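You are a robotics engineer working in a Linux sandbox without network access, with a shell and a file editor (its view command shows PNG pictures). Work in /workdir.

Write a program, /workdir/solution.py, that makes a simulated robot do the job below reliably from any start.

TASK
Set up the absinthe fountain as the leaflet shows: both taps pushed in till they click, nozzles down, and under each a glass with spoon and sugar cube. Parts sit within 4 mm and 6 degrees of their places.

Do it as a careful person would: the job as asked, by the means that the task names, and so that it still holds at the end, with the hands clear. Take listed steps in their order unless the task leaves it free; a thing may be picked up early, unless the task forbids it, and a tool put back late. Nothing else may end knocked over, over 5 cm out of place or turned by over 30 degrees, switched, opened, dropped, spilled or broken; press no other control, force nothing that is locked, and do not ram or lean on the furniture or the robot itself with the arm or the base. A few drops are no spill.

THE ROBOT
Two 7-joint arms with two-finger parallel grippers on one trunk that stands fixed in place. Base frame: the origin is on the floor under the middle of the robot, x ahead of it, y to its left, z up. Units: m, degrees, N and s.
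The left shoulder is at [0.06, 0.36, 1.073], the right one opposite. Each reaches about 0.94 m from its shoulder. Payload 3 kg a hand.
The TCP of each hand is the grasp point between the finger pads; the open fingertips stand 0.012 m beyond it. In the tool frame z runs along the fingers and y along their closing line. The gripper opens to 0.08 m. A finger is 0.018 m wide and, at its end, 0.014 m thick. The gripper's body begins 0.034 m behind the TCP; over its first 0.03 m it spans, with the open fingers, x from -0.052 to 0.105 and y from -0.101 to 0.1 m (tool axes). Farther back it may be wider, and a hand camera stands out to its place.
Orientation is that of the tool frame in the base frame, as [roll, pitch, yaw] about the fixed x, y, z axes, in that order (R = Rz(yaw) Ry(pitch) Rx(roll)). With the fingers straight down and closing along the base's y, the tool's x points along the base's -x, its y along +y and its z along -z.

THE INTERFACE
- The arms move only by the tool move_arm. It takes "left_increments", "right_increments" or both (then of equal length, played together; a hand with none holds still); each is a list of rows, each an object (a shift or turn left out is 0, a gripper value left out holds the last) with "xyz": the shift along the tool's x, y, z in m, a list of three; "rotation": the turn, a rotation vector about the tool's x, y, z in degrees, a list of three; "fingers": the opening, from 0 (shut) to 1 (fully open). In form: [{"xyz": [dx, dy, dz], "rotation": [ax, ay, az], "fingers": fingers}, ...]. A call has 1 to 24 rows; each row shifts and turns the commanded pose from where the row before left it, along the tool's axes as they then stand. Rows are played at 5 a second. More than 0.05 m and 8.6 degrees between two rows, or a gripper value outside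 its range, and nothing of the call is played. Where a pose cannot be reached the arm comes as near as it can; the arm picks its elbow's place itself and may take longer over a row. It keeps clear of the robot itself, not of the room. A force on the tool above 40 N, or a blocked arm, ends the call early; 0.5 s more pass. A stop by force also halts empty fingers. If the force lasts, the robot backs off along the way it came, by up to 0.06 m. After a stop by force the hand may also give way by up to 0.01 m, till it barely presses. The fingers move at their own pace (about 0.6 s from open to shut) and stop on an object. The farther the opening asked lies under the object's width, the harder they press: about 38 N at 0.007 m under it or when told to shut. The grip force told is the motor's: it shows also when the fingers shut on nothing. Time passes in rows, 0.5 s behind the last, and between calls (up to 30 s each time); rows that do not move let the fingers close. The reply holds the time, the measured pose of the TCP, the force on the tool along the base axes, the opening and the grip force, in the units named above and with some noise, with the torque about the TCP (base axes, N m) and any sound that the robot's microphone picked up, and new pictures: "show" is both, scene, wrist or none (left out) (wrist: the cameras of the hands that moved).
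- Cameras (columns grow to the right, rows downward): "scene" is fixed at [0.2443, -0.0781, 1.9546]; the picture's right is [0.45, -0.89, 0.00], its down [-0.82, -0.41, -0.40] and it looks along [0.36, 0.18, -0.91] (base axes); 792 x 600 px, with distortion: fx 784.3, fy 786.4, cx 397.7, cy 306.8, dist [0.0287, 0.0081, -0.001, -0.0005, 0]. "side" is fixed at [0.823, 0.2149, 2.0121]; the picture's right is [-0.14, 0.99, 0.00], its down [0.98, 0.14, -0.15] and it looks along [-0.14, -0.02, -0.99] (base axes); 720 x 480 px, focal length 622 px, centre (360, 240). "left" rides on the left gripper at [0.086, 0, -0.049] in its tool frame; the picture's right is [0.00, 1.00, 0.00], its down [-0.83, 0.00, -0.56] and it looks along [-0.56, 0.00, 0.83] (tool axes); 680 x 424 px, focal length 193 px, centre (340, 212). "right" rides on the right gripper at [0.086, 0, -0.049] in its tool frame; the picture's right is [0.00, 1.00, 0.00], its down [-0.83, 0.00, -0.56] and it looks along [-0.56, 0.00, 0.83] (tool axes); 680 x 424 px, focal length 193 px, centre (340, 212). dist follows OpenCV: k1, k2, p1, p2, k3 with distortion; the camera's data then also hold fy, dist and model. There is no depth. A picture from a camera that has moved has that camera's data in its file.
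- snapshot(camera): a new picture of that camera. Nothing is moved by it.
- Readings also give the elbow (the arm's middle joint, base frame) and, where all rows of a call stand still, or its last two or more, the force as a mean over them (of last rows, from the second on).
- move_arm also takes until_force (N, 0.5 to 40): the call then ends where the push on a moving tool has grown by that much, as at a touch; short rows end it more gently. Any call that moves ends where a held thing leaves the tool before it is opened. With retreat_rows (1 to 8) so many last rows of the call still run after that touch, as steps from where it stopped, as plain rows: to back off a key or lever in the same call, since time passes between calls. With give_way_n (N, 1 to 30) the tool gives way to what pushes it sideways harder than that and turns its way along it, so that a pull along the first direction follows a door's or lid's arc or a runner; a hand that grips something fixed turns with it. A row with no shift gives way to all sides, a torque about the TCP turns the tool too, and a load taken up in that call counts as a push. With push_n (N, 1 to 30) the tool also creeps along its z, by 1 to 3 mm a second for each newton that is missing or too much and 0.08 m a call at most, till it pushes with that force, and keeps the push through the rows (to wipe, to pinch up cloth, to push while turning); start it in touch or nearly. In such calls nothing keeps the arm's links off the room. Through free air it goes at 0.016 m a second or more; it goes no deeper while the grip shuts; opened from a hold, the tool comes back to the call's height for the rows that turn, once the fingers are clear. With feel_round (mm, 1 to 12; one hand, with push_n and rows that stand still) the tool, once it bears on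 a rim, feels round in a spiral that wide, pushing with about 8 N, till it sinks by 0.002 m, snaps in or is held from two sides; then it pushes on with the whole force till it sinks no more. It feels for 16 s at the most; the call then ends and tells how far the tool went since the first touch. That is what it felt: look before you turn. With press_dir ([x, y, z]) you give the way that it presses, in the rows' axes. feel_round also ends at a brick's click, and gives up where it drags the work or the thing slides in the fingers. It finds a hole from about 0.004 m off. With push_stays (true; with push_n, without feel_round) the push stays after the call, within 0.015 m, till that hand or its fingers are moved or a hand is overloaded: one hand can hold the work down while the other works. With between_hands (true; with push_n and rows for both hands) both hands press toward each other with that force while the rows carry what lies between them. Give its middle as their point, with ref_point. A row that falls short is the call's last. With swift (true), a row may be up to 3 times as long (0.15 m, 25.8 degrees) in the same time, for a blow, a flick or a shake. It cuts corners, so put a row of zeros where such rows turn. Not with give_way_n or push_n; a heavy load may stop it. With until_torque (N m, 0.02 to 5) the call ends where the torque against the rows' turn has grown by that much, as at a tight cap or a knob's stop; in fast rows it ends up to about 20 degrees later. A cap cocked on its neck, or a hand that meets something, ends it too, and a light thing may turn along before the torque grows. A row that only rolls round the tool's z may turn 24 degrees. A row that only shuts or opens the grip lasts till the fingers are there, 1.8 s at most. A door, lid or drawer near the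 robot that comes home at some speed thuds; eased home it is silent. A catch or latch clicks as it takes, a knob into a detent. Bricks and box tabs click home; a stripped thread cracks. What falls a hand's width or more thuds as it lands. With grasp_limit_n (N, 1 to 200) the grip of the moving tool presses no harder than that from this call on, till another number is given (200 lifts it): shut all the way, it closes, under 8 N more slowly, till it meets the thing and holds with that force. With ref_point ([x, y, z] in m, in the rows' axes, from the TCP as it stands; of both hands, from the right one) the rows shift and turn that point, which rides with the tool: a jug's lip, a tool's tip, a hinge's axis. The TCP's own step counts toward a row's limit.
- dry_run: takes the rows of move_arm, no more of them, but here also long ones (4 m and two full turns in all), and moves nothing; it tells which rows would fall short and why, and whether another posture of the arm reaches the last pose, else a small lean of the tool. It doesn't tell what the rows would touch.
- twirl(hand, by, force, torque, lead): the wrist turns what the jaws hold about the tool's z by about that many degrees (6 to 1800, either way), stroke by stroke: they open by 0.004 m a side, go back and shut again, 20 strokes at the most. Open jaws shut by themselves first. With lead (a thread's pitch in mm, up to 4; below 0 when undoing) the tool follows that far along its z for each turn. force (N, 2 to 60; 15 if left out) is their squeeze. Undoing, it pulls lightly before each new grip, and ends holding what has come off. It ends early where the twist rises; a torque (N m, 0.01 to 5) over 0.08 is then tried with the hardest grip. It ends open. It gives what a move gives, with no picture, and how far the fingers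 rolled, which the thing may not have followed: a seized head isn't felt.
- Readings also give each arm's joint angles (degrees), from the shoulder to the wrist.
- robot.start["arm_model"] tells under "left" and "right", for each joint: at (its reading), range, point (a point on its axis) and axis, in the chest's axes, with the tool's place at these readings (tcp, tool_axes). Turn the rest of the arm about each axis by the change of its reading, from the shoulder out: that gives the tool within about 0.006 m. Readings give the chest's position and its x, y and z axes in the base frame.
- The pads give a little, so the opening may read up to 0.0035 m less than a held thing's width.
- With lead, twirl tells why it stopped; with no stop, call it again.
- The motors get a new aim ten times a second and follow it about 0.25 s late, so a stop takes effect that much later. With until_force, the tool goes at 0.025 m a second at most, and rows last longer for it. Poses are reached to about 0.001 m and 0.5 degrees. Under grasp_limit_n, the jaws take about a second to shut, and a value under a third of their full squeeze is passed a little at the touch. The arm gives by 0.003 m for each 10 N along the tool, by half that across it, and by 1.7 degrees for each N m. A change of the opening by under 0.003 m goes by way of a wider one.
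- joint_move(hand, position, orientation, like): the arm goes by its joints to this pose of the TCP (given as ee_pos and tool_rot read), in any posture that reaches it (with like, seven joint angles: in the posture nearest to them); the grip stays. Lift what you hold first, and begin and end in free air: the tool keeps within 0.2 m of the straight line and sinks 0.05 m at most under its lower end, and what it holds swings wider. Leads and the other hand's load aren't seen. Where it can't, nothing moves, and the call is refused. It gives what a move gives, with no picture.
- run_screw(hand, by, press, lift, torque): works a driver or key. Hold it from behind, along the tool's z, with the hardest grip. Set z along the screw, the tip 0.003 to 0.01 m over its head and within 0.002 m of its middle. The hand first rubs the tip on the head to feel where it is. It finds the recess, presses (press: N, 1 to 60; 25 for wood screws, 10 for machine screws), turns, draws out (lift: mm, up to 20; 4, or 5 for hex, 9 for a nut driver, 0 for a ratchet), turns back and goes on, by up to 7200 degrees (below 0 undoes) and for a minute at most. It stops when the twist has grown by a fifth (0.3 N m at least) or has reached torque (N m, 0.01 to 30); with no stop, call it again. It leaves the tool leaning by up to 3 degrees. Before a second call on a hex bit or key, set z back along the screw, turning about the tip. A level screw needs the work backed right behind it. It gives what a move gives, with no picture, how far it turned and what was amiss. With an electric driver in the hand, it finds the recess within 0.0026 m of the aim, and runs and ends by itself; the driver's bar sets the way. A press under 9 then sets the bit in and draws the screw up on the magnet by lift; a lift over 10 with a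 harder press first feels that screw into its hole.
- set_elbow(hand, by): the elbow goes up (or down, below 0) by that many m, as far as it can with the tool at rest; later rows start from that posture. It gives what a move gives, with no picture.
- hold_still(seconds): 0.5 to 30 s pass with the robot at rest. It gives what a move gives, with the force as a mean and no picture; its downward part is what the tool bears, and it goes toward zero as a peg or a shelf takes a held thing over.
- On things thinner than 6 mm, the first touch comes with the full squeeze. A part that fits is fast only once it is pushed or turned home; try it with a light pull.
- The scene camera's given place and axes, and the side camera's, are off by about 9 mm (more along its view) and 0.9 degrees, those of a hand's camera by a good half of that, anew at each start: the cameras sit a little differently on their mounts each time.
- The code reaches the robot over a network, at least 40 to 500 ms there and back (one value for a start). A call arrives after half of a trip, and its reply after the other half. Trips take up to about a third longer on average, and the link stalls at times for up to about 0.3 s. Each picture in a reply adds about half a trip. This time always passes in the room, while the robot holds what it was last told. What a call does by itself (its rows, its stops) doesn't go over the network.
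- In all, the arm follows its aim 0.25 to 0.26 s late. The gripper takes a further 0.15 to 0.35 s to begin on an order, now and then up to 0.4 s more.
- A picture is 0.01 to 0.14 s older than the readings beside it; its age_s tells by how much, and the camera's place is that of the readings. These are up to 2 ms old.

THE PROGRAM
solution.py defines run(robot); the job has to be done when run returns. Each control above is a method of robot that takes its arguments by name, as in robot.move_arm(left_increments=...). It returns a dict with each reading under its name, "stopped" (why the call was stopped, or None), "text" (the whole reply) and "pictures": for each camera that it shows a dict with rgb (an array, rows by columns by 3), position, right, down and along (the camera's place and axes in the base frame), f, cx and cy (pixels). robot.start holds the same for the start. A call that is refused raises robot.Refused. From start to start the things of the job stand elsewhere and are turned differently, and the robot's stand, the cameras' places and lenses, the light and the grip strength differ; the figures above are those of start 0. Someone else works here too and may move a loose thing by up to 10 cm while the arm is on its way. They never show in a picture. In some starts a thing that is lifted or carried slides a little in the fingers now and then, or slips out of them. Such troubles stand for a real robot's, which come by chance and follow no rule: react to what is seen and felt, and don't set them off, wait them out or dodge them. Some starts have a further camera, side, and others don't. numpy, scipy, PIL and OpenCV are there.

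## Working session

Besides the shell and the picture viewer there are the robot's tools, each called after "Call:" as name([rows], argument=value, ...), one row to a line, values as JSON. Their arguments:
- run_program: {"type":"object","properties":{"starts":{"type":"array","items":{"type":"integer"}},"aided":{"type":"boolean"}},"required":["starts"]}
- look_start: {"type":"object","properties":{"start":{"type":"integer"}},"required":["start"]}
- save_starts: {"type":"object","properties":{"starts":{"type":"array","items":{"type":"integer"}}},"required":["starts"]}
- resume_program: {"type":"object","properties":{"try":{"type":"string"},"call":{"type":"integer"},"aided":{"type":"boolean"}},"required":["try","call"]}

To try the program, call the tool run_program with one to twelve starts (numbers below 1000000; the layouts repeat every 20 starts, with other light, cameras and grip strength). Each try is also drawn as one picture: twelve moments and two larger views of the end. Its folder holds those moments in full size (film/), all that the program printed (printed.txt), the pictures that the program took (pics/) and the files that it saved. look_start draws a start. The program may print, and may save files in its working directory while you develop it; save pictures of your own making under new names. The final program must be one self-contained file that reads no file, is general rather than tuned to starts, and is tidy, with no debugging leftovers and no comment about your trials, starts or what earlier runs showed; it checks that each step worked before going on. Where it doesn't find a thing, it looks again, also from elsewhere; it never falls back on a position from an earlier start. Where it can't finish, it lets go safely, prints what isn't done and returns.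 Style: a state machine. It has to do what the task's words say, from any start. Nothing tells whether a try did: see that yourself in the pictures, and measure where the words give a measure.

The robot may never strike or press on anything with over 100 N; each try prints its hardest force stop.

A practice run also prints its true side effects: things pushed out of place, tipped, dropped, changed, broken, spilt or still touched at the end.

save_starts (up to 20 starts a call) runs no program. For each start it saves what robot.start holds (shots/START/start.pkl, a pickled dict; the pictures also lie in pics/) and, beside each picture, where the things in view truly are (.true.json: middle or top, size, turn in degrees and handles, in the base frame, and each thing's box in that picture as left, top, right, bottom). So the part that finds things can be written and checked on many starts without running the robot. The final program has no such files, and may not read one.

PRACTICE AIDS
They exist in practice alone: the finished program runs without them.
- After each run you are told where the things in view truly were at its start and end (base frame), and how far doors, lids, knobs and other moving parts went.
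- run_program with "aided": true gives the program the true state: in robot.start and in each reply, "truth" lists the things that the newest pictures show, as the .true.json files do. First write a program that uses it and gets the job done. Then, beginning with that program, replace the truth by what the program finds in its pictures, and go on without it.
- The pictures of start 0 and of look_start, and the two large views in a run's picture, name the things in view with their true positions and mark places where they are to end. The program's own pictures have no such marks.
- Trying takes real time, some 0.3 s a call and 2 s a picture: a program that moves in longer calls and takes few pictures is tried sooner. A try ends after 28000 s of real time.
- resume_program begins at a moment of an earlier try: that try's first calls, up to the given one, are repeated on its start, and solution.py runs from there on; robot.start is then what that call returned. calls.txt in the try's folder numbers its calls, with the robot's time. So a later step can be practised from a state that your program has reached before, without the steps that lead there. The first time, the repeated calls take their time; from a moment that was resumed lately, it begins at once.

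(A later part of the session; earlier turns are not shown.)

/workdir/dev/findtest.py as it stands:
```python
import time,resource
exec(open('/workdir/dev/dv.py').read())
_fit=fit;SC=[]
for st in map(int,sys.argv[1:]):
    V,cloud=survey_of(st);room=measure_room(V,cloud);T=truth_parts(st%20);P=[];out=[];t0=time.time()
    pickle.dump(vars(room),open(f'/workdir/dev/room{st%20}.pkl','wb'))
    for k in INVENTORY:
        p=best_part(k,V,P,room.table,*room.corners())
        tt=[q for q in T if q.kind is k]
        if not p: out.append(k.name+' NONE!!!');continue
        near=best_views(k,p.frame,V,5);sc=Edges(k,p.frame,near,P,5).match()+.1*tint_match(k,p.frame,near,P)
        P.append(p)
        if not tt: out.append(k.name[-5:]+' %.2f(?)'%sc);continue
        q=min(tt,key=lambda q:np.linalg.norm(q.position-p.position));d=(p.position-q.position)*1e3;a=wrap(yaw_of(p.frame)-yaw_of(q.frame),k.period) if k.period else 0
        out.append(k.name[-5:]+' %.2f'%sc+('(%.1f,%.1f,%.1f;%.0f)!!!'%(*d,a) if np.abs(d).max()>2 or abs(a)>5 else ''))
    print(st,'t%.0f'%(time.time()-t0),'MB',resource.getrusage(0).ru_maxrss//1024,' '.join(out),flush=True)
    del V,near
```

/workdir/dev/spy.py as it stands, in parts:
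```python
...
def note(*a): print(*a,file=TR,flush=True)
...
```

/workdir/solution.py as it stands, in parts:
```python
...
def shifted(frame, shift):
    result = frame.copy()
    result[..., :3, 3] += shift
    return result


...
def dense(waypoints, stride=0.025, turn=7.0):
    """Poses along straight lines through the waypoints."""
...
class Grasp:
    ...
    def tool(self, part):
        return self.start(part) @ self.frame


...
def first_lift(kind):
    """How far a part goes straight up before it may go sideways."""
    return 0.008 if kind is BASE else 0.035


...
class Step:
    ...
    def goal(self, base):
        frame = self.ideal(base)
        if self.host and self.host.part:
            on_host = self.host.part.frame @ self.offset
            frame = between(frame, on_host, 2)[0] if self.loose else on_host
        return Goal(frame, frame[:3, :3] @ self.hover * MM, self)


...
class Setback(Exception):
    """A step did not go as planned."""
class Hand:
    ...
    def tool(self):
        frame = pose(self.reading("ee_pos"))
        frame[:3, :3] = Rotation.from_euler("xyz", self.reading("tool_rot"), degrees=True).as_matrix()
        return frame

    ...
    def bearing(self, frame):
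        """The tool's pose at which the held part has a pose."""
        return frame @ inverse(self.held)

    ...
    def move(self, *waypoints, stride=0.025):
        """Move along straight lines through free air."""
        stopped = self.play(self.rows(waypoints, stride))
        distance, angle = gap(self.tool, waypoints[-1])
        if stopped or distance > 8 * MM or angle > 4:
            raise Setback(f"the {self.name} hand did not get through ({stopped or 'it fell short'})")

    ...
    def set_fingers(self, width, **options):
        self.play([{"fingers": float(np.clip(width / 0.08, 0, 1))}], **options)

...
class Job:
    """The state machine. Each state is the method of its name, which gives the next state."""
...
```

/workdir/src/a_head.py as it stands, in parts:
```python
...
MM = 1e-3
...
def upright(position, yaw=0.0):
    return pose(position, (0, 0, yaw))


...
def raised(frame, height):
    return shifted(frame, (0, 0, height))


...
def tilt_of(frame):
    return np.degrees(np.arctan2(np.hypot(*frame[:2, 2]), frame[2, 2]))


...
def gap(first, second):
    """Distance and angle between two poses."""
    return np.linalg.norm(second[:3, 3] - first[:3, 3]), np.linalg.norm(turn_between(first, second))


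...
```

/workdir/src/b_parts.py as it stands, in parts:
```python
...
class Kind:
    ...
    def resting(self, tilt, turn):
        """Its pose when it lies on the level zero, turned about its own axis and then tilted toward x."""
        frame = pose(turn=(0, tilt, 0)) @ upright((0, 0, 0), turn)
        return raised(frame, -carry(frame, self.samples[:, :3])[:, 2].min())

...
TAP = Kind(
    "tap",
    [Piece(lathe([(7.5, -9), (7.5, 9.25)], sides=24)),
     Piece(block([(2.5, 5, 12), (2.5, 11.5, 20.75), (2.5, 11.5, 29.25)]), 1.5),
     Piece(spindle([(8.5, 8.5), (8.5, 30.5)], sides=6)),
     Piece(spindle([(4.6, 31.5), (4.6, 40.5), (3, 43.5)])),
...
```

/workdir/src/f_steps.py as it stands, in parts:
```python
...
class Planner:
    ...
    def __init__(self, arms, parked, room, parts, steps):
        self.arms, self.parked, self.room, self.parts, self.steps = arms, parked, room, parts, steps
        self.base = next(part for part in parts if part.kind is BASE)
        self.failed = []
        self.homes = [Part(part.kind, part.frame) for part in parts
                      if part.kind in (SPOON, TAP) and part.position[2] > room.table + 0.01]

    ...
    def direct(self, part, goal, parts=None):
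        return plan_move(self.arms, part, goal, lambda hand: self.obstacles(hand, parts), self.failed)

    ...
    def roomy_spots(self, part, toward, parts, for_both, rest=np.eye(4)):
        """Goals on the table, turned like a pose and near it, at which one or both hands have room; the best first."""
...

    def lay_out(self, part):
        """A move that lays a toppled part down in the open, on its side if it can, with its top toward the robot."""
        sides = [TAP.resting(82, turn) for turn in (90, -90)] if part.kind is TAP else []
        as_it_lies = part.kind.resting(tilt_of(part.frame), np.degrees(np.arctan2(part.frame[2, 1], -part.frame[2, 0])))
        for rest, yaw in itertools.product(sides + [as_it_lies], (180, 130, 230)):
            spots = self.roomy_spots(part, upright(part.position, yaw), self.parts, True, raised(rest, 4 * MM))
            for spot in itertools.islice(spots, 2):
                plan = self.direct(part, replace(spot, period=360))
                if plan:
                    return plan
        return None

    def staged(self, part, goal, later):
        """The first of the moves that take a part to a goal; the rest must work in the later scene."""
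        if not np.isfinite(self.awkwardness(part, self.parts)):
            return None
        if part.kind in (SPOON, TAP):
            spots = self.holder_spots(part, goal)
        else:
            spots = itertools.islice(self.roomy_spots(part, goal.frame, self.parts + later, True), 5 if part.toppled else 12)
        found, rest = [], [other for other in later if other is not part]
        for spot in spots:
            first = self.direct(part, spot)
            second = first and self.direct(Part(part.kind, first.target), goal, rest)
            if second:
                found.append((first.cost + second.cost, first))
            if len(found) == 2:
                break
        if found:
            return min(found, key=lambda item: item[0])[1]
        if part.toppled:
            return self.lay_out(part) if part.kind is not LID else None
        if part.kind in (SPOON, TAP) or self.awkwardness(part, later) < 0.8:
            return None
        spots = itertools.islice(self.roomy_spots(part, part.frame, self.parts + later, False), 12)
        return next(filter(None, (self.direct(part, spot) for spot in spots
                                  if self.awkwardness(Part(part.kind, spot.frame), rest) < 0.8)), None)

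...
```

```bash
cd /workdir; export OMP_NUM_THREADS=1 OPENBLAS_NUM_THREADS=1
python - <<'E'
import re
p='src/f_steps.py';s=open(p).read()
old=s[s.index("    def lay_out(self, part):"):s.index("    def staged(self")]
new='''    def lay_out(self, part):
        """A move that lays a toppled part down in the open in a new way: on its side if it can, top toward the robot."""
        sides = [TAP.resting(82, turn) for turn in (90, -90)] if part.kind is TAP else []
        as_it_lies = part.kind.resting(tilt_of(part.frame), np.degrees(np.arctan2(part.frame[2, 1], -part.frame[2, 0])))
        for rest, yaw in itertools.product(sides + [as_it_lies], (180, 110, 250, 0)):
            if any(other is part and gap(frame, upright((0, 0, 0), yaw) @ rest)[1] < 30 for other, frame in self.laid_out):
                continue
            spots = self.roomy_spots(part, upright(part.position, yaw), self.parts, True, raised(rest, 4 * MM))
            for spot in itertools.islice(spots, 2):
                plan = self.direct(part, replace(spot, period=360))
                if plan:
                    self.laid_out.append((part, spot.frame))
                    return plan
        return None

'''
s=s.replace(old,new).replace("        self.failed = []\n","        self.failed, self.laid_out = [], []\n")
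open(p,'w').write(s)
E
(timeout 560 python dev/rescuetest.py 0 10 tap > /tmp/r_tap.txt 2>&1 &) ; timeout 560 python dev/findtest.py 21 22 24 25 26 28 31 33 35 36 2>&1 | cut -c1-260; cat /tmp/r_tap.txt | cut -c1-420
```

```text
21 t52 MB 385 base 0.45 block 0.45(?) dish 0.41 globe 0.40 stem 0.48 asket 0.39 glass 0.42 glass 0.40 tap 0.43 tap 0.37 spoon 0.67 spoon 0.61  rest 0.41 lid 0.51 cube 0.57 cube 0.55
22 t44 MB 389 base 0.42 block 0.44 dish 0.37 globe 0.43 stem 0.47 asket 0.32 glass 0.43 glass 0.41 tap 0.39 tap 0.37 spoon 0.62 spoon 0.60  rest 0.39 lid 0.44 cube 0.54 cube 0.51
24 t33 MB 393 base 0.50 block 0.51 dish 0.39 globe 0.43 stem 0.56 asket 0.40 glass 0.38 glass 0.37 tap 0.42 tap 0.42 spoon 0.70 spoon 0.63  rest 0.35 lid 0.52 cube 0.63 cube 0.51
25 t33 MB 401 base 0.49 block 0.55 dish 0.43 globe 0.43 stem 0.53 asket 0.39 glass 0.46 glass 0.45 tap 0.47 tap 0.44 spoon 0.71 spoon 0.70  rest 0.42 lid 0.52 cube 0.62 cube 0.59
26 t36 MB 421 base 0.46 block 0.48 dish 0.41 globe 0.41 stem 0.50 asket 0.43 glass 0.39 glass 0.38 tap 0.45 tap 0.42 spoon 0.59 spoon 0.57  rest 0.38 lid 0.51 cube 0.59 cube 0.51
28 t40 MB 421 base 0.48 block 0.50 dish 0.40 globe 0.42 stem 0.52 asket 0.37 glass 0.44 glass 0.43 tap 0.46 tap 0.44 spoon 0.69 spoon 0.64  rest 0.41 lid 0.55 cube 0.56 cube 0.55
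31 t39 MB 424 base 0.48 block 0.51 dish 0.39 globe 0.41 stem 0.50 asket 0.35 glass 0.41 glass 0.40 tap 0.44 tap 0.41 spoon 0.64 spoon 0.58  rest 0.37 lid 0.55 cube 0.57 cube 0.52
33 t38 MB 428 base 0.49 block 0.49 dish 0.39 globe 0.43 stem 0.48 asket 0.47 glass 0.42 glass 0.42 tap 0.43 tap 0.43 spoon 0.61 spoon 0.61  rest 0.39 lid 0.38 cube 0.53 cube 0.52
35 t37 MB 435 base 0.46 block 0.47 dish 0.35 globe 0.42 stem 0.49 asket 0.36 glass 0.41 glass 0.40 tap 0.39 tap 0.38 spoon 0.64 spoon 0.60  rest 0.37 lid 0.35 cube 0.53 cube 0.50
36 t36 MB 435 base 0.47 block 0.48 dish 0.42 globe 0.44 stem 0.54 asket 0.43 glass 0.39 glass 0.39 tap 0.44 tap 0.42 spoon 0.64 spoon 0.61  rest 0.33 lid 0.50 cube 0.56 cube 0.52
0 tap [34  0] [0.63 0.3 ] yaw-28 rtap:L24(-3>85)2.7 FAIL!! pickinf t5
1 tap [82 90] [0.59 0.06] yaw119 ~tap@0.59,0.04:L18(-61>105)3.6MK rtap:R24(15>90)2.5 t13
2 tap [82 90] [0.67 0.35] yaw68 ~tap@0.58,0.30:L54(68>-29)4.1MK ltap:L24(1>-96)2.9 rtap:L24(61>84)2.8 t19
3 tap [82 90] [0.68 0.02] yaw71 ~tap@0.55,-0.20:R6(71>180)3.5MK ~tap@0.58,0.11:L30(-0>98)3.6MK rtap:L24(8>94)3.0 t19
4 tap [146   0] [0.73 0.34] yaw15 ~tap@0.58,-0.01:L58(71>0)6.2MK ~tap@0.58,0.21:R6(180>151)4.0MK rtap:R24(61>89)2.5 t30
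5 tap [34  0] [ 0.59 -0.04] yaw54 FAIL!! pickinf t0
6 tap [146   0] [0.62 0.19] yaw156 ~tap@0.55,-0.17:L52(163>-173)2.7MK ~tap@0.55,-0.08:R58(56>-70)4.5MK ~tap@0.56,0.13:L18(-70>98)3.6MK rtap:R36(8>84)3.2 t34
7 tap [ 82 -90] [0.75 0.09] yaw-4 FAIL!! pickinf t0
8 tap [82 90] [0.64 0.21] yaw65 ltap:L24(-8>-93)2.8 FAIL!! pickinf t3
9 tap [ 82 -90] [0.57 0.12] yaw2 ~tap@0.58,0.07:L6(-178>-112)3.1MK rtap:R24(-22>81)2.7 t7
```

```bash
cd /workdir; cat > dev/slipbench.py <<'E'

# ---- recovery bench: open the fingers on the way
import os
SETS=eval(open('/workdir/dev/slipsets.txt').read())
for IDX in range(99):
    try: os.mkdir(f'/tmp/slipidx/{IDX}');break
    except FileExistsError: pass
DROPS=list(SETS[IDX%len(SETS)]);RNG=np.random.default_rng(IDX+int(time.time()));print('bench',DROPS)
_carry=Job.carry
def carry_(self):
    hand,plan=self.hand,self.plan
    if plan.part.kind.name not in DROPS or not plan.goal.step: return _carry(self)
    DROPS.remove(plan.part.kind.name)
    self.trail += [raised(plan.origin, first_lift(plan.part.kind)), *plan.route, shifted(plan.target, plan.goal.hover)]
    hand.move(hand.bearing(self.trail[1]), stride=0.008)
    path=dense(self.trail[1:],.018);n=max(1,int(len(path)*RNG.uniform(.1,.9)))
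    hand.move(*map(hand.bearing,path[:n+1]),stride=0.018)
    note('   DROP',plan.part.kind.name,n,len(path),(hand.tool@hand.held)[:3,3]*1e3,'call',SPY['calls'])
    hand.set_fingers(hand.width+.012);hand.set_fingers(0)
    raise Setback('bench drop')
Job.carry=carry_
E
cat > dev/slipsets.txt <<'E'
[('stem','spoon'),('globe','tap'),('basket','cube','tap'),('lid','glass'),('glass','spoon'),('spoon','tap'),('glass','cube'),('stem','basket','lid')]
E
rm -rf /tmp/slipidx; mkdir /tmp/slipidx; cat src/*.py dev/spy.py dev/slipbench.py > solution.py; python -c "import ast;ast.parse(open('/workdir/solution.py').read())"
```

```text
(no output)
```

Call:
run_program(starts=[1,5,8,10,12,13,14,16], aided=true)

```text
start 1: the program ran to its end; ended at 1137 s after 650 calls; force stops 0; side effects: fountain tap b on the floor; picture: runs/026_start1/film.png
truly, at the start (base frame, m): fountain base middle [0.764, 0.102, 0.76], turned -76.0 degrees; fountain stem middle [0.779, 0.366, 0.812], turned 116.0 degrees; fountain globe middle [0.57, 0.301, 0.807], turned -30.0 degrees; ice basket middle [0.592, 0.437, 0.778], turned 151.0 degrees; fountain lid middle [0.761, 0.483, 0.761], turned -25.0 degrees; absinthe glass middle [0.883, -0.352, 0.789], turned -177.0 degrees; absinthe spoon middle [0.607, -0.104, 0.758], turned -177.0 degrees; sugar cube middle [0.897, -0.089, 0.748], turned 3.0 degrees; absinthe glass middle [0.779, -0.241, 0.789], turned -112.0 degrees; absinthe spoon middle [0.611, -0.17, 0.758], turned -177.0 degrees; sugar cube middle [0.781, -0.171, 0.748], turned -55.0 degrees; fountain tap middle [0.577, 0.145, 0.776], turned -75.0 degrees; fountain tap middle [0.603, 0.048, 0.776], turned -75.0 degrees; back bar lamp switch rocker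 middle [0.57, 0.585, 1.193], turned to 7.0 degrees (shut -7.0, open 7.0); spoon rest middle [0.62, -0.136, 0.748], turned -87.0 degrees; sugar dish middle [0.66, -0.285, 0.744], turned 0.0 degrees
truly, at the end (base frame, m): fountain base middle [0.766, 0.101, 0.76], turned -90.0 degrees; fountain stem middle [0.766, 0.101, 0.828], turned 90.0 degrees; fountain globe middle [0.766, 0.101, 0.948], turned -90.0 degrees; ice basket middle [0.765, 0.1, 0.989], turned 149.0 degrees; fountain lid middle [0.765, 0.1, 1.041], turned -54.0 degrees; absinthe glass middle [0.768, 0.198, 0.805], turned -178.0 degrees; absinthe spoon middle [0.614, -0.011, 0.741], turned 5.0 degrees; sugar cube middle [0.767, 0.198, 0.865], turned -91.0 degrees; absinthe glass middle [0.765, 0.005, 0.805], turned -112.0 degrees; absinthe spoon middle [0.739, 0.199, 0.856], turned 180.0 degrees; sugar cube middle [0.694, -0.173, 0.748], turned 121.0 degrees; fountain tap middle [0.577, 0.145, 0.776], turned -76.0 degrees; fountain tap middle [0.336, -0.204, 0.024], turned 142.0 degrees; back bar lamp switch rocker middle [0.57, 0.585, 1.193], turned to 7.0 degrees (shut -7.0, open 7.0); sugar dish middle [0.66, -0.285, 0.744], turned 0.0 degrees; tap block middle [0.59, 0.096, 0.753], turned -75.0 degrees
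truly, parts that move: back bar lamp switch rocker turns from -7 (shut) to 7 (open) degrees: 7 at the start, 7 to 7 on the way, 7 at the end
bench ['basket', 'cube', 'tap']
Setback in CARRY: bench drop.
Setback in GRIP: the basket is not in the fingers.
The basket is no longer where it was.
Setback in CARRY: bench drop.
Setback in CARRY: bench drop.
No way found to set the left tap.
Not done: left tap, right tap.

start 5: the program ran to its end; ended at 1245 s after 666 calls; force stops 0; side effects: none; picture: runs/026_start5/film.png
truly, at the start (base frame, m): fountain base middle [0.746, 0.105, 0.76], turned -90.0 degrees; fountain stem middle [0.535, 0.281, 0.812], turned -100.0 degrees; fountain globe middle [0.788, 0.397, 0.807], turned -28.0 degrees; ice basket middle [0.617, 0.447, 0.778], turned -160.0 degrees; fountain lid middle [0.776, 0.518, 0.761], turned 105.0 degrees; absinthe glass middle [0.841, -0.11, 0.789], turned 3.0 degrees; absinthe spoon middle [0.716, -0.091, 0.758], turned -178.0 degrees; sugar cube middle [0.793, -0.215, 0.748], turned 4.0 degrees; absinthe glass middle [0.898, -0.202, 0.789], turned -129.0 degrees; absinthe spoon middle [0.718, -0.157, 0.758], turned -178.0 degrees; sugar cube middle [0.847, -0.051, 0.748], turned 56.0 degrees; fountain tap middle [0.572, 0.114, 0.776], turned -73.0 degrees; fountain tap middle [0.601, 0.018, 0.776], turned -73.0 degrees; tap block middle [0.587, 0.066, 0.753], turned -73.0 degrees; sugar dish middle [0.66, -0.235, 0.744], turned 0.0 degrees; spoon rest middle [0.728, -0.124, 0.748], turned -88.0 degrees
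truly, at the end (base frame, m): fountain base middle [0.746, 0.105, 0.76], turned -90.0 degrees; fountain stem middle [0.746, 0.105, 0.828], turned -90.0 degrees; fountain globe middle [0.746, 0.106, 0.948], turned -90.0 degrees; ice basket middle [0.747, 0.107, 0.989], turned -160.0 degrees; fountain lid middle [0.747, 0.107, 1.041], turned 104.0 degrees; absinthe glass middle [0.747, 0.009, 0.805], turned 3.0 degrees; absinthe spoon middle [0.718, 0.202, 0.856], turned 180.0 degrees; sugar cube middle [0.748, 0.008, 0.865], turned 0.0 degrees; absinthe glass middle [0.745, 0.202, 0.805], turned -129.0 degrees; absinthe spoon middle [0.719, 0.008, 0.856], turned -180.0 degrees; sugar cube middle [0.746, 0.201, 0.865], turned 0.0 degrees; fountain tap middle [0.747, 0.026, 0.939], turned 0.0 degrees; fountain tap middle [0.665, 0.09, 0.749], turned -41.0 degrees; back bar lamp switch rocker middle [0.57, 0.635, 1.193], turned to 7.0 degrees (shut -7.0, open 7.0); sugar dish middle [0.66, -0.235, 0.744], turned 0.0 degrees
truly, parts that move: back bar lamp switch rocker turns from -7 (shut) to 7 (open) degrees: 7 at the start, 7 to 7 on the way, 7 at the end
bench ['globe', 'tap']
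Setback in CARRY: bench drop.
The globe is not seen where it was put.
Setback in CARRY: bench drop.
No way found to set the left tap.
Not done: left tap.

start 8: the program ran to its end; ended at 1192 s after 617 calls; force stops 0; side effects: none; picture: runs/026_start8/film.png
truly, at the start (base frame, m): fountain base middle [0.737, 0.109, 0.76], turned -93.0 degrees; fountain stem middle [0.698, 0.301, 0.812], turned -178.0 degrees; fountain globe middle [0.794, 0.368, 0.807], turned -92.0 degrees; ice basket middle [0.75, 0.513, 0.778], turned 24.0 degrees; fountain lid middle [0.674, 0.38, 0.761], turned 179.0 degrees; absinthe glass middle [0.89, -0.257, 0.789], turned 56.0 degrees; absinthe spoon middle [0.619, -0.098, 0.758], turned 179.0 degrees; sugar cube middle [0.77, -0.275, 0.748], turned 31.0 degrees; absinthe glass middle [0.908, -0.147, 0.789], turned 53.0 degrees; absinthe spoon middle [0.617, -0.164, 0.758], turned 179.0 degrees; sugar cube middle [0.77, -0.127, 0.748], turned -53.0 degrees; fountain tap middle [0.577, 0.214, 0.776], turned -98.0 degrees; fountain tap middle [0.564, 0.115, 0.776], turned -98.0 degrees; spoon rest middle [0.629, -0.132, 0.748], turned -91.0 degrees; tap block middle [0.571, 0.165, 0.753], turned -98.0 degrees; sugar dish middle [0.66, -0.235, 0.744], turned 0.0 degrees
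truly, at the end (base frame, m): fountain base middle [0.737, 0.109, 0.76], turned -93.0 degrees; fountain stem middle [0.737, 0.109, 0.828], turned 87.0 degrees; fountain globe middle [0.737, 0.109, 0.948], turned -93.0 degrees; ice basket middle [0.737, 0.109, 0.989], turned 22.0 degrees; fountain lid middle [0.737, 0.109, 1.041], turned 176.0 degrees; absinthe glass middle [0.745, 0.204, 0.805], turned 59.0 degrees; absinthe spoon middle [0.704, 0.013, 0.856], turned 176.0 degrees; sugar cube middle [0.733, 0.013, 0.865], turned 86.0 degrees; absinthe glass middle [0.733, 0.013, 0.805], turned 80.0 degrees; absinthe spoon middle [0.715, 0.207, 0.856], turned 177.0 degrees; sugar cube middle [0.743, 0.206, 0.865], turned 176.0 degrees; fountain tap middle [0.741, 0.188, 0.939], turned 177.0 degrees; fountain tap middle [0.733, 0.03, 0.939], turned -3.0 degrees; back bar lamp switch rocker middle [0.57, 0.635, 1.193], turned to 7.0 degrees (shut -7.0, open 7.0); tap block middle [0.571, 0.165, 0.753], turned -98.0 degrees; sugar dish middle [0.66, -0.235, 0.744], turned 0.0 degrees
truly, parts that move: back bar lamp switch rocker turns from -7 (shut) to 7 (open) degrees: 7 at the start, 7 to 7 on the way, 7 at the end
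bench ['glass', 'spoon']
Setback in CARRY: bench drop.
Setback in CARRY: bench drop.
The fountain is set up.

start 10: the program ran to its end; ended at 856 s after 393 calls; force stops 0; side effects: none; picture: runs/026_start10/film.png
truly, at the start (base frame, m): fountain base middle [0.79, 0.219, 0.76], turned -86.0 degrees; fountain stem middle [0.806, 0.579, 0.812], turned -18.0 degrees; fountain globe middle [0.818, 0.474, 0.807], turned -86.0 degrees; ice basket middle [0.666, 0.378, 0.778], turned 2.0 degrees; fountain lid middle [0.703, 0.597, 0.761], turned -141.0 degrees; absinthe glass middle [0.786, -0.003, 0.789], turned -72.0 degrees; absinthe spoon middle [0.64, 0.019, 0.758], turned -178.0 degrees; sugar cube middle [0.708, -0.215, 0.748], turned -121.0 degrees; absinthe glass middle [0.804, -0.097, 0.789], turned -111.0 degrees; absinthe spoon middle [0.643, -0.047, 0.758], turned -178.0 degrees; sugar cube middle [0.539, 0.056, 0.748], turned -31.0 degrees; fountain tap middle [0.652, 0.199, 0.776], turned -106.0 degrees; fountain tap middle [0.624, 0.103, 0.776], turned -106.0 degrees; spoon rest middle [0.652, -0.014, 0.748], turned -88.0 degrees; sugar dish middle [0.66, -0.135, 0.744], turned 0.0 degrees; tap block middle [0.638, 0.151, 0.753], turned -106.0 degrees
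truly, at the end (base frame, m): fountain base middle [0.791, 0.219, 0.76], turned -96.0 degrees; fountain stem middle [0.792, 0.218, 0.828], turned -96.0 degrees; fountain globe middle [0.792, 0.218, 0.948], turned -97.0 degrees; ice basket middle [0.792, 0.218, 0.989], turned -5.0 degrees; fountain lid middle [0.792, 0.217, 1.041], turned -149.0 degrees; absinthe glass middle [0.802, 0.314, 0.805], turned -78.0 degrees; absinthe spoon middle [0.644, 0.057, 0.756], turned -170.0 degrees; sugar cube middle [0.708, -0.215, 0.748], turned -121.0 degrees; absinthe glass middle [0.782, 0.123, 0.805], turned -117.0 degrees; absinthe spoon middle [0.643, -0.047, 0.758], turned -178.0 degrees; sugar cube middle [0.539, 0.056, 0.748], turned -31.0 degrees; fountain tap middle [0.652, 0.199, 0.776], turned -106.0 degrees; fountain tap middle [0.624, 0.103, 0.776], turned -106.0 degrees; tap block middle [0.638, 0.151, 0.753], turned -106.0 degrees
bench ['stem', 'spoon']
Setback in CARRY: bench drop.
Setback in CARRY: bench drop.
The spoon was not found again.
Not done: left spoon, right spoon, left cube, right cube, left tap, right tap.

start 12: the program ran to its end; ended at 1266 s after 699 calls; force stops 0; side effects: none; picture: runs/026_start12/film.png
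truly, at the start (base frame, m): fountain base middle [0.792, 0.253, 0.76], turned -88.0 degrees; fountain stem middle [0.676, 0.589, 0.812], turned 17.0 degrees; fountain globe middle [0.647, 0.405, 0.807], turned 9.0 degrees; ice basket middle [0.556, 0.559, 0.778], turned -53.0 degrees; fountain lid middle [0.805, 0.501, 0.761], turned 2.0 degrees; absinthe glass middle [0.816, 0.038, 0.789], turned -117.0 degrees; absinthe spoon middle [0.644, 0.011, 0.758], turned -171.0 degrees; sugar cube middle [0.551, 0.166, 0.748], turned -115.0 degrees; absinthe glass middle [0.898, -0.147, 0.789], turned -70.0 degrees; absinthe spoon middle [0.654, -0.054, 0.758], turned -171.0 degrees; sugar cube middle [0.661, 0.076, 0.748], turned 105.0 degrees; fountain tap middle [0.64, 0.266, 0.776], turned -85.0 degrees; fountain tap middle [0.648, 0.167, 0.776], turned -85.0 degrees; spoon rest middle [0.66, -0.02, 0.748], turned -81.0 degrees; sugar dish middle [0.66, -0.135, 0.744], turned 0.0 degrees; tap block middle [0.645, 0.217, 0.753], turned -85.0 degrees
truly, at the end (base frame, m): fountain base middle [0.794, 0.283, 0.76], turned -96.0 degrees; fountain stem middle [0.794, 0.283, 0.828], turned 84.0 degrees; fountain globe middle [0.794, 0.282, 0.948], turned 85.0 degrees; ice basket middle [0.794, 0.283, 0.989], turned -58.0 degrees; fountain lid middle [0.794, 0.284, 1.041], turned -21.0 degrees; absinthe glass middle [0.804, 0.377, 0.805], turned 126.0 degrees; absinthe spoon middle [0.775, 0.382, 0.856], turned 174.0 degrees; sugar cube middle [0.804, 0.38, 0.865], turned 175.0 degrees; absinthe glass middle [0.785, 0.187, 0.805], turned -60.0 degrees; absinthe spoon middle [0.757, 0.191, 0.856], turned 174.0 degrees; sugar cube middle [0.784, 0.187, 0.865],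 turned 174.0 degrees; fountain tap middle [0.801, 0.361, 0.939], turned 175.0 degrees; fountain tap middle [0.787, 0.203, 0.939], turned -5.0 degrees; tap block middle [0.644, 0.216, 0.753], turned -86.0 degrees; back bar lamp switch rocker middle [0.57, 0.735, 1.193], turned to 7.0 degrees (shut -7.0, open 7.0)
truly, parts that move: back bar lamp switch rocker turns from -7 (shut) to 7 (open) degrees: 7 at the start, 7 to 7 on the way, 7 at the end
bench ['lid', 'glass']
Setback in CARRY: bench drop.
Setback in CARRY: bench drop.
The glass is not seen where it was put.
The fountain is set up.

start 13: the program ran to its end; ended at 1266 s after 684 calls; force stops 0; side effects: none; picture: runs/026_start13/film.png
truly, at the start (base frame, m): fountain base middle [0.73, 0.193, 0.76], turned -94.0 degrees; fountain stem middle [0.573, 0.463, 0.812], turned 112.0 degrees; fountain globe middle [0.766, 0.479, 0.807], turned 65.0 degrees; ice basket middle [0.576, 0.349, 0.778], turned -27.0 degrees; fountain lid middle [0.751, 0.615, 0.761], turned 146.0 degrees; absinthe glass middle [0.8, -0.022, 0.789], turned 121.0 degrees; absinthe spoon middle [0.633, -0.012, 0.758], turned 171.0 degrees; sugar cube middle [0.83, -0.152, 0.748], turned -59.0 degrees; absinthe glass middle [0.926, -0.123, 0.789], turned 81.0 degrees; absinthe spoon middle [0.623, -0.078, 0.758], turned 171.0 degrees; sugar cube middle [0.668, -0.27, 0.748], turned -170.0 degrees; fountain tap middle [0.567, 0.205, 0.776], turned -88.0 degrees; fountain tap middle [0.571, 0.105, 0.776], turned -88.0 degrees; tap block middle [0.569, 0.155, 0.753], turned -88.0 degrees; spoon rest middle [0.639, -0.047, 0.748], turned -99.0 degrees; sugar dish middle [0.66, -0.185, 0.744], turned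 0.0 degrees
truly, at the end (base frame, m): fountain base middle [0.73, 0.193, 0.76], turned -94.0 degrees; fountain stem middle [0.73, 0.193, 0.828], turned 87.0 degrees; fountain globe middle [0.729, 0.192, 0.948], turned 87.0 degrees; ice basket middle [0.729, 0.193, 0.989], turned -30.0 degrees; fountain lid middle [0.729, 0.193, 1.041], turned 142.0 degrees; absinthe glass middle [0.724, 0.098, 0.805], turned 115.0 degrees; absinthe spoon middle [0.695, 0.097, 0.856], turned 177.0 degrees; sugar cube middle [0.723, 0.095, 0.865], turned -93.0 degrees; absinthe glass middle [0.736, 0.289, 0.805], turned 164.0 degrees; absinthe spoon middle [0.707, 0.291, 0.856], turned 176.0 degrees; sugar cube middle [0.735, 0.289, 0.865], turned 176.0 degrees; fountain tap middle [0.734, 0.272, 0.939], turned 177.0 degrees; fountain tap middle [0.725, 0.113, 0.939], turned -3.0 degrees; tap block middle [0.569, 0.155, 0.753], turned -88.0 degrees; sugar dish middle [0.66, -0.185, 0.744], turned 0.0 degrees
truly, parts that move: back bar lamp switch rocker turns from -7 (shut) to 7 (open) degrees: 7 at the start, 7 to 7 on the way, 7 at the end
bench ['glass', 'cube']
The glass is no longer where it was.
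Setback in CARRY: bench drop.
The glass is not seen where it was put.
Setback in CARRY: bench drop.
The fountain is set up.

start 14: the program ran to its end; ended at 780 s after 437 calls; force stops 0; side effects: none; picture: runs/026_start14/film.png
truly, at the start (base frame, m): fountain base middle [0.76, 0.172, 0.76], turned -83.0 degrees; fountain stem middle [0.586, 0.361, 0.812], turned 106.0 degrees; fountain globe middle [0.795, 0.409, 0.807], turned 174.0 degrees; ice basket middle [0.574, 0.518, 0.778], turned -90.0 degrees; fountain lid middle [0.792, 0.571, 0.761], turned 158.0 degrees; absinthe glass middle [0.787, -0.048, 0.789], turned 167.0 degrees; absinthe spoon middle [0.649, -0.027, 0.758], turned -180.0 degrees; sugar cube middle [0.67, -0.244, 0.748], turned -7.0 degrees; absinthe glass middle [0.847, -0.154, 0.789], turned 30.0 degrees; absinthe spoon middle [0.649, -0.093, 0.758], turned -180.0 degrees; sugar cube middle [0.544, -0.054, 0.748], turned -114.0 degrees; fountain tap middle [0.618, 0.258, 0.776], turned -98.0 degrees; fountain tap middle [0.604, 0.159, 0.776], turned -98.0 degrees; tap block middle [0.612, 0.208, 0.753], turned -98.0 degrees; spoon rest middle [0.66, -0.06, 0.748], turned -90.0 degrees; sugar dish middle [0.66, -0.185, 0.744], turned 0.0 degrees
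truly, at the end (base frame, m): fountain base middle [0.762, 0.172, 0.76], turned -90.0 degrees; fountain stem middle [0.762, 0.172, 0.828], turned 90.0 degrees; fountain globe middle [0.762, 0.172, 0.948], turned 90.0 degrees; ice basket middle [0.762, 0.171, 0.989], turned -91.0 degrees; fountain lid middle [0.761, 0.171, 1.041], turned 154.0 degrees; absinthe glass middle [0.762, 0.267, 0.805], turned 152.0 degrees; absinthe spoon middle [0.716, 0.101, 0.759], turned -180.0 degrees; sugar cube middle [0.67, -0.244, 0.748], turned -7.0 degrees; absinthe glass middle [0.762, 0.075, 0.805], turned 29.0 degrees; absinthe spoon middle [0.732, 0.075, 0.856], turned 180.0 degrees; sugar cube middle [0.544, -0.054, 0.748], turned -114.0 degrees; fountain tap middle [0.618, 0.258, 0.776], turned -98.0 degrees; fountain tap middle [0.604, 0.159, 0.776], turned -98.0 degrees; tap block middle [0.612, 0.208, 0.753], turned -98.0 degrees; back bar lamp switch rocker middle [0.57, 0.685, 1.193], turned to 7.0 degrees (shut -7.0, open 7.0); sugar dish middle [0.66, -0.185, 0.744], turned 0.0 degrees
truly, parts that move: back bar lamp switch rocker turns from -7 (shut) to 7 (open) degrees: 7 at the start, 7 to 7 on the way, 7 at the end
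bench ['spoon', 'tap']
Setback in CARRY: the stem is not in the fingers.
Setback in CARRY: bench drop.
Setback in GRIP: the spoon is not in the fingers.
The spoon is no longer where it was.
No way found to set the left spoon.
Not done: left spoon, left cube, right cube, left tap, right tap.

start 16: the program ran to its end; ended at 1496 s after 767 calls; force stops 0; side effects: none; picture: runs/026_start16/film.png
truly, at the start (base frame, m): fountain base middle [0.781, 0.095, 0.76], turned -96.0 degrees; fountain stem middle [0.814, 0.446, 0.812], turned -97.0 degrees; fountain globe middle [0.596, 0.267, 0.807], turned -70.0 degrees; ice basket middle [0.72, 0.372, 0.778], turned 153.0 degrees; fountain lid middle [0.592, 0.434, 0.761], turned 142.0 degrees; absinthe glass middle [0.813, -0.152, 0.789], turned 0.0 degrees; absinthe spoon middle [0.6, -0.106, 0.758], turned -161.0 degrees; sugar cube middle [0.552, -0.283, 0.748], turned 152.0 degrees; absinthe glass middle [0.933, -0.156, 0.789], turned 111.0 degrees; absinthe spoon middle [0.621, -0.169, 0.758], turned -161.0 degrees; sugar cube middle [0.564, -0.241, 0.748], turned 100.0 degrees; fountain tap middle [0.596, 0.129, 0.776], turned -75.0 degrees; fountain tap middle [0.622, 0.032, 0.776], turned -75.0 degrees; sugar dish middle [0.66, -0.285, 0.744], turned 0.0 degrees; spoon rest middle [0.62, -0.134, 0.748], turned -71.0 degrees; tap block middle [0.609, 0.08, 0.753], turned -75.0 degrees
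truly, at the end (base frame, m): fountain base middle [0.781, 0.095, 0.76], turned -96.0 degrees; fountain stem middle [0.781, 0.095, 0.828], turned -95.0 degrees; fountain globe middle [0.781, 0.095, 0.948], turned -95.0 degrees; ice basket middle [0.78, 0.096, 0.989], turned -46.0 degrees; fountain lid middle [0.78, 0.097, 1.041], turned 164.0 degrees; absinthe glass middle [0.771, 0.001, 0.805], turned -6.0 degrees; absinthe spoon middle [0.743, 0.002, 0.856], turned 174.0 degrees; sugar cube middle [0.772, -0.003, 0.865], turned 174.0 degrees; absinthe glass middle [0.792, 0.191, 0.805], turned 105.0 degrees; absinthe spoon middle [0.764, 0.194, 0.856], turned 175.0 degrees; sugar cube middle [0.79, 0.19, 0.865], turned 85.0 degrees; fountain tap middle [0.788, 0.175, 0.939], turned 175.0 degrees; fountain tap middle [0.774, 0.016, 0.939], turned -5.0 degrees; sugar dish middle [0.66, -0.285, 0.744], turned 0.0 degrees; spoon rest middle [0.62, -0.134, 0.748], turned -71.0 degrees; tap block middle [0.61, 0.08, 0.753], turned -75.0 degrees
truly, parts that move: back bar lamp switch rocker turns from -7 (shut) to 7 (open) degrees: 7 at the start, 7 to 7 on the way, 7 at the end
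bench ['stem', 'basket', 'lid']
Setback in CARRY: bench drop.
The stem is not seen where it was put.
Setback in CARRY: bench drop.
Setback in CARRY: bench drop.
The fountain is set up.
```

```bash
cd /workdir; for s in 1 5 8 10 12 13 14 16; do echo "== $s"; grep -E '^[0-9]+ |DROP|SETBACK|cpu |search|REFUSED' runs/026_start$s/trace.txt | sed -e 's/ call / c/; s/  */ /g' | cut -c1-100 | tr '\n' ';' ; echo; done
```

```text
== 1
1 base@0.76,0.10>0.76,0.10:L0(-75>-90)1.1 c32 t55 cpu2;2 stem@0.78,0.37>0.77,0.10:L0(-156>180)1.5 c63 t126 cpu3;3 globe@0.57,0.30>0.77,0.10:L0(-150>150)2.3 c99 t182 cpu2;4 basket@0.59,0.44>0.77,0.10:L12(-45>-45)2.3 c136 t240 cpu2; DROP basket 14 42 [744.8 292.4 765.4] c160; search 165;5 basket@0.74,0.29>0.77,0.10:L12(-0>-0)2.1 c173 t295 cpu2; SETBACK grip the basket is not in the fingers;6 basket@0.74,0.29>0.77,0.10:L12(30>30)2.1 c191 t329 cpu2; search 198;7 basket@0.68,0.31>0.77,0.10:L12(-15>-15)2.1 c207 t354 cpu3;8 lid@0.76,0.48>0.77,0.10:L12(60>30)2.5 c244 t426 cpu2;9 right glass@0.78,-0.24>0.77,0.00:R36(90>90)1.7 c277 t481 cpu3;10 ~glass@0.88,-0.35>0.58,0.25:R24(45>46)2.5 c316 t541 cpu12;11 left glass@0.58,0.25>0.76,0.20:L36(-74>-74)1.8 c353 t610 cpu2;12 left spoon@0.64,-0.17>0.77,0.20:L10(3>0)3.9 c389 t666 cpu8;13 right spoon@0.64,-0.10>0.77,0.00:L10(3>0)2.9 c428 t736 cpu2;14 right cube@0.78,-0.17>0.77,0.00:R24(35>90)3.4 c460 t783 cpu2; DROP cube 12 21 [773. -64.9 828.1] c483; search 488;15 right cube@0.77,-0.06>0.77,0.00:R24(90>90)4.3 c497 t841 cpu2;16 ~cube@0.90,-0.09>0.55,-0.17:R36(-156>180)7.0 c536 t900 cpu21;17 left cube@0.55,-0.17>0.77,0.20:L24(-1>-90)5.1 c570 t972 cpu10;18 right tap@0.59,0.04>0.77,0.00:R24(14>90)2.8 c611 t1049 cpu8; DROP tap 14 21 [668.8 -10.9 928. ] c631; search 636;cpu 206.717832569 calls 650 wall 1613.4391403198242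 MB 574 t 1137.1;
== 5
1 stem@0.53,0.28>0.75,0.11:L0(-11>0)1.7 c32 t59 cpu4;2 globe@0.79,0.40>0.75,0.11:L0(2>-61)2.3 c65 t138 cpu2; DROP globe 26 35 [792.9 151.4 896.2] c83; search 88;3 ~globe@0.89,0.13>0.58,-0.15:L47(80>14)5.2 c97 t192 cpu9; search 139;4 globe@0.62,-0.14>0.75,0.11:L0(-99>-136)1.9 c147 t304 cpu4;5 basket@0.62,0.45>0.75,0.10:L0(-150>-151)2.2 c182 t389 cpu2;6 lid@0.78,0.52>0.75,0.10:L0(60>60)2.4 c225 t460 cpu2;7 right glass@0.84,-0.11>0.75,0.01:R36(75>75)1.7 c263 t522 cpu3;8 ~glass@0.90,-0.20>0.58,-0.09:R24(15>15)2.0 c303 t583 cpu7;9 left glass@0.58,-0.09>0.75,0.20:L36(-75>-75)2.9 c333 t634 cpu4;10 left spoon@0.74,-0.09>0.75,0.20:L10(2>0)4.4 c370 t697 cpu8;11 right spoon@0.75,-0.16>0.75,0.01:R10(2>0)3.1 c410 t767 cpu1;12 right cube@0.79,-0.21>0.75,0.01:R24(94>90)3.2 c444 t819 cpu2;13 ~cube@0.85,-0.05>0.58,-0.09:R48(-103>-90)7.2 c480 t873 cpu11;14 left cube@0.58,-0.08>0.75,0.20:L36(-1>-90)5.4 c517 t936 cpu12;15 right tap@0.58,0.01>0.75,0.01:R24(17>90)2.5 c553 t1005 cpu7; DROP tap 19 26 [673.7 -92.4 940.5] c574; search 579;16 right tap@0.56,0.11>0.75,0.01:R18(16>90)2.9 c626 t1150 cpu3;cpu 389.459003424 calls 666 wall 1867.2064485549927 MB 1290 t 1245.3;
== 8
1 stem@0.70,0.30>0.74,0.11:L0(92>-3)2.1 c32 t65 cpu4;2 globe@0.79,0.37>0.74,0.11:L0(73>71)1.9 c64 t148 cpu2;3 basket@0.75,0.51>0.74,0.11:L0(60>57)2.6 c97 t206 cpu2;4 lid@0.67,0.38>0.74,0.11:L0(60>57)1.9 c133 t277 cpu2;5 right glass@0.89,-0.26>0.73,0.01:R36(45>57)2.0 c167 t337 cpu3; DROP glass 17 32 [ 805.4 -113.4 783. ] c189; search 194;6 right glass@0.91,-0.15>0.73,0.01:R36(30>57)2.4 c202 t400 cpu6;7 left glass@0.81,-0.11>0.74,0.21:L48(-30>-33)4.5 c239 t479 cpu4; REFUSED joint_move it found no way there; nothing moved [ 32.7 17.5 -26.9 76.6 39.5 21.6 -24. ] [40;8 left spoon@0.65,-0.10>0.74,0.21:L10(-1>-3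)3.8 c284 t561 cpu8; DROP spoon 34 40 [654.5 205.6 869.7] c308; search 313;9 ~spoon@0.66,0.20>0.65,-0.10:L12(-2>-1)3.5 c323 t637 cpu8;10 left spoon@0.65,-0.16>0.74,0.21:L20(-1>-3)4.1 c349 t706 cpu7;11 right spoon@0.65,-0.10>0.73,0.01:R10(-1>-3)3.0 c381 t767 cpu2;12 right cube@0.77,-0.27>0.73,0.01:R24(33>87)3.4 c418 t828 cpu6;13 ~cube@0.77,-0.13>0.58,-0.03:R0(126>87)2.3 c454 t892 cpu14;14 left cube@0.58,-0.03>0.74,0.21:L24(-2>-93)5.4 c483 t952 cpu7;15 left tap@0.56,0.22>0.74,0.21:L24(-8>-93)2.7 c519 t1019 cpu5;16 right tap@0.55,0.12>0.73,0.01:R24(-7>87)2.9 c557 t1088 cpu1;cpu 205.252681053 calls 616 wall 1619.6659619808197 MB 729 t 1191.7;
== 10
1 base@0.79,0.22>0.79,0.22:L0(-86>-96)1.1 c32 t67 cpu2;2 stem@0.81,0.58>0.79,0.22:L0(74>-6)3.4 c60 t145 cpu5; DROP stem 3 36 [804.8 578. 807.3] c86; search 91;3 stem@0.81,0.58>0.79,0.22:L0(73>-6)3.4 c98 t210 cpu5;4 globe@0.82,0.47>0.79,0.22:L0(-70>-83)1.6 c137 t310 cpu2;5 basket@0.67,0.38>0.79,0.22:L12(-15>-22)2.1 c170 t372 cpu2;6 lid@0.70,0.60>0.79,0.22:L12(30>23)2.4 c204 t441 cpu2;7 right glass@0.80,-0.10>0.78,0.12:R36(60>54)2.7 c241 t508 cpu7;8 left glass@0.79,-0.00>0.80,0.32:L36(-45>-51)3.0 c280 t581 cpu2;9 left spoon@0.67,0.02>0.80,0.31:L10(3>-6)4.0 c318 t655 cpu7; DROP spoon 5 37 [674.3 60.6 805.1] c346; search 351;cpu 206.582200946 calls 393 wall 1285.909973859787 MB 1167 t 855.7;
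== 12
1 base@0.79,0.25>0.79,0.28:L0(92>84)1.1 c32 t54 cpu2;2 stem@0.68,0.59>0.79,0.28:L0(-73>-6)2.2 c61 t123 cpu4;3 globe@0.65,0.40>0.79,0.28:L0(-66>8)2.2 c97 t183 cpu3;4 basket@0.56,0.56>0.79,0.28:L0(30>23)3.0 c131 t235 cpu2;5 lid@0.81,0.50>0.79,0.28:L0(45>38)2.1 c168 t297 cpu3; DROP lid 23 32 [ 798.9 355.2 1029.6] c188; search 193;6 lid@0.75,0.65>0.79,0.28:L12(75>68)2.7 c241 t449 cpu2;7 left glass@0.82,0.04>0.80,0.38:L36(-75>-81)3.0 c272 t527 cpu6; DROP glass 18 55 [646.7 133.3 823.7] c292; search 297;8 ~glass@0.70,0.17>0.58,0.07:L19(134>-171)3.6 c306 t587 cpu15; search 354;9 left glass@0.62,0.08>0.80,0.38:L36(-60>-66)2.9 c366 t712 cpu7;10 right glass@0.90,-0.15>0.78,0.19:R48(30>39)4.0 c405 t796 cpu1;11 left spoon@0.67,0.01>0.80,0.38:L10(8>-5)4.1 c440 t852 cpu6;12 right spoon@0.68,-0.05>0.79,0.19:L10(8>-5)3.3 c478 t919 cpu1;13 left cube@0.55,0.17>0.80,0.38:L36(-26>-96)4.1 c517 t975 cpu10;14 right cube@0.66,0.08>0.79,0.19:L48(-164>-96)5.1 c555 t1041 cpu2;15 right tap@0.63,0.17>0.78,0.19:L24(3>83)2.7 c601 t1112 cpu4;16 left tap@0.62,0.26>0.80,0.38:L24(3>-95)2.9 c642 t1174 cpu1;cpu 330.127947377 calls 699 wall 1834.0798721313477 MB 683 t 1265.8;
== 13
1 stem@0.57,0.46>0.73,0.19:L0(22>-4)1.7 c32 t56 cpu4;2 globe@0.77,0.48>0.73,0.19:L0(-55>-34)1.8 c67 t137 cpu3;3 basket@0.58,0.35>0.73,0.19:L0(-90>-94)2.1 c103 t195 cpu2;4 lid@0.75,0.61>0.73,0.19:L12(90>86)2.9 c140 t258 cpu3;5 left glass@0.80,-0.02>0.74,0.29:L36(-45>-64)3.6 c173 t317 cpu5; search 183;6 right glass@0.92,-0.12>0.72,0.10:R48(15>26)3.7 c194 t357 cpu6; DROP glass 31 39 [652.8 58. 803.7] c209; search 214;7 ~glass@0.60,0.05>0.55,0.02:L86(-68>-109)1.7 c229 t444 cpu10; search 272;8 right glass@0.72,0.01>0.72,0.10:R36(90>86)1.5 c284 t560 cpu9;9 left glass@0.54,-0.02>0.73,0.29:L36(-75>-78)3.1 c317 t635 cpu3;10 ~spoon@0.64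,-0.03>0.66,-0.02:R7(-158>171)4.5 c355 t698 cpu13;11 left spoon@0.65,-0.08>0.74,0.29:L10(-6>-4)4.1 c392 t766 cpu9;12 right spoon@0.66,-0.02>0.72,0.10:L0(-8>-3)3.2 c429 t837 cpu1;13 right cube@0.83,-0.15>0.72,0.10:R24(32>86)3.3 c468 t891 cpu6; DROP cube 22 26 [734.9 68.6 878.6] c488; search 493;14 right cube@0.70,0.03>0.72,0.10:R24(88>87)4.9 c509 t970 cpu7;15 left cube@0.67,-0.27>0.73,0.29:L48(102>87)6.6 c544 t1028 cpu4;16 right tap@0.55,0.10>0.72,0.10:R24(1>86)2.7 c583 t1099 cpu5;17 left tap@0.55,0.20>0.73,0.29:L30(2>-92)2.9 c623 t1166 cpu1;cpu 254.275874893 calls 684 wall 1734.9362671375275 MB 652 t 1265.5;
== 14
1 base@0.76,0.17>0.76,0.17:L0(-83>-90)1.2 c32 t52 cpu2;2 stem@0.59,0.36>0.76,0.17:L0(-163>180)1.7 c61 t118 cpu5; SETBACK carry the stem is not in the fingers; search 82;3 stem@0.59,0.36>0.76,0.17:L0(16>-0)1.7 c96 t169 cpu4;4 globe@0.80,0.41>0.76,0.17:L0(70>-16)2.6 c132 t249 cpu2;5 basket@0.57,0.52>0.76,0.17:L0(-45>-45)2.1 c165 t298 cpu2;6 lid@0.79,0.57>0.76,0.17:L0(75>74)2.1 c201 t359 cpu2;7 right glass@0.85,-0.15>0.76,0.07:R36(60>60)2.6 c234 t409 cpu5;8 left glass@0.79,-0.05>0.76,0.27:L36(-45>-60)3.4 c270 t468 cpu2;9 left spoon@0.68,-0.03>0.76,0.27:L10(0>-0)3.8 c311 t534 cpu7; DROP spoon 14 38 [673.9 101.1 801.4] c338; search 343;10 ~spoon@0.68,0.10>0.68,-0.03:R14(-0>0)4.3 c353 t600 cpu6; SETBACK grip the spoon is not in the fingers;11 ~spoon@0.68,0.10>0.68,-0.03:R7(0>0)4.4 c374 t649 cpu7; search 380;12 right spoon@0.68,-0.09>0.76,0.08:L0(180>-180)3.6 c395 t687 cpu45;cpu 238.367652859 calls 437 wall 1258.4486889839172 MB 880 t 780.0;
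== 16
1 stem@0.81,0.45>0.78,0.09:L0(-7>-6)1.6 c32 t61 cpu4; DROP stem 13 27 [795.4 259.3 786.9] c57; search 62;2 ~stem@0.80,0.28>0.67,0.16:L18(-96>-96)3.1 c69 t146 cpu8; search 114;3 stem@0.67,0.20>0.78,0.09:L0(171>174)1.6 c123 t263 cpu4;4 globe@0.60,0.27>0.78,0.10:L12(-17>-36)2.1 c159 t352 cpu3;5 basket@0.72,0.37>0.78,0.10:L12(-0>-6)2.4 c194 t412 cpu1; DROP basket 34 40 [ 794.6 130. 1044.6] c212; search 217;6 ~basket@0.63,0.38>0.58,0.22:L17(-112>39)3.5 c268 t558 cpu14;7 basket@0.58,0.22>0.78,0.10:L12(-21>-21)2.2 c306 t642 cpu2;8 lid@0.59,0.43>0.78,0.09:L12(-15>-20)2.2 c344 t712 cpu2; DROP lid 31 41 [ 742.5 168.7 1017.7] c363; search 368;9 lid@0.75,0.14>0.78,0.09:L48(-45>-50)3.5 c378 t775 cpu2;10 right glass@0.81,-0.15>0.77,-0.00:R36(90>84)1.6 c418 t861 cpu10;11 ~glass@0.93,-0.16>0.55,-0.02:R48(-0>-6)3.1 c453 t926 cpu9;12 left glass@0.55,-0.02>0.79,0.19:L36(-66>-66)2.6 c485 t989 cpu2;13 left spoon@0.65,-0.16>0.79,0.19:L10(19>-6)4.1 c523 t1053 cpu6;14 right spoon@0.63,-0.10>0.77,-0.00:L10(19>-6)3.2 c562 t1128 cpu1;15 right cube@0.55,-0.28>0.77,-0.00:R24(61>84)3.8 c594 t1179 cpu7;16 left cube@0.56,-0.24>0.79,0.19:L48(100>85)4.4 c630 t1247 cpu3;17 right tap@0.60,0.03>0.77,-0.00:R24(14>85)2.7 c674 t1330 cpu7;18 left tap@0.58,0.12>0.79,0.19:L18(16>-95)3.1 c711 t1398 cpu3;cpu 322.597179032 calls 767 wall 2012.4975190162659 MB 868 t 1496.3;
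```

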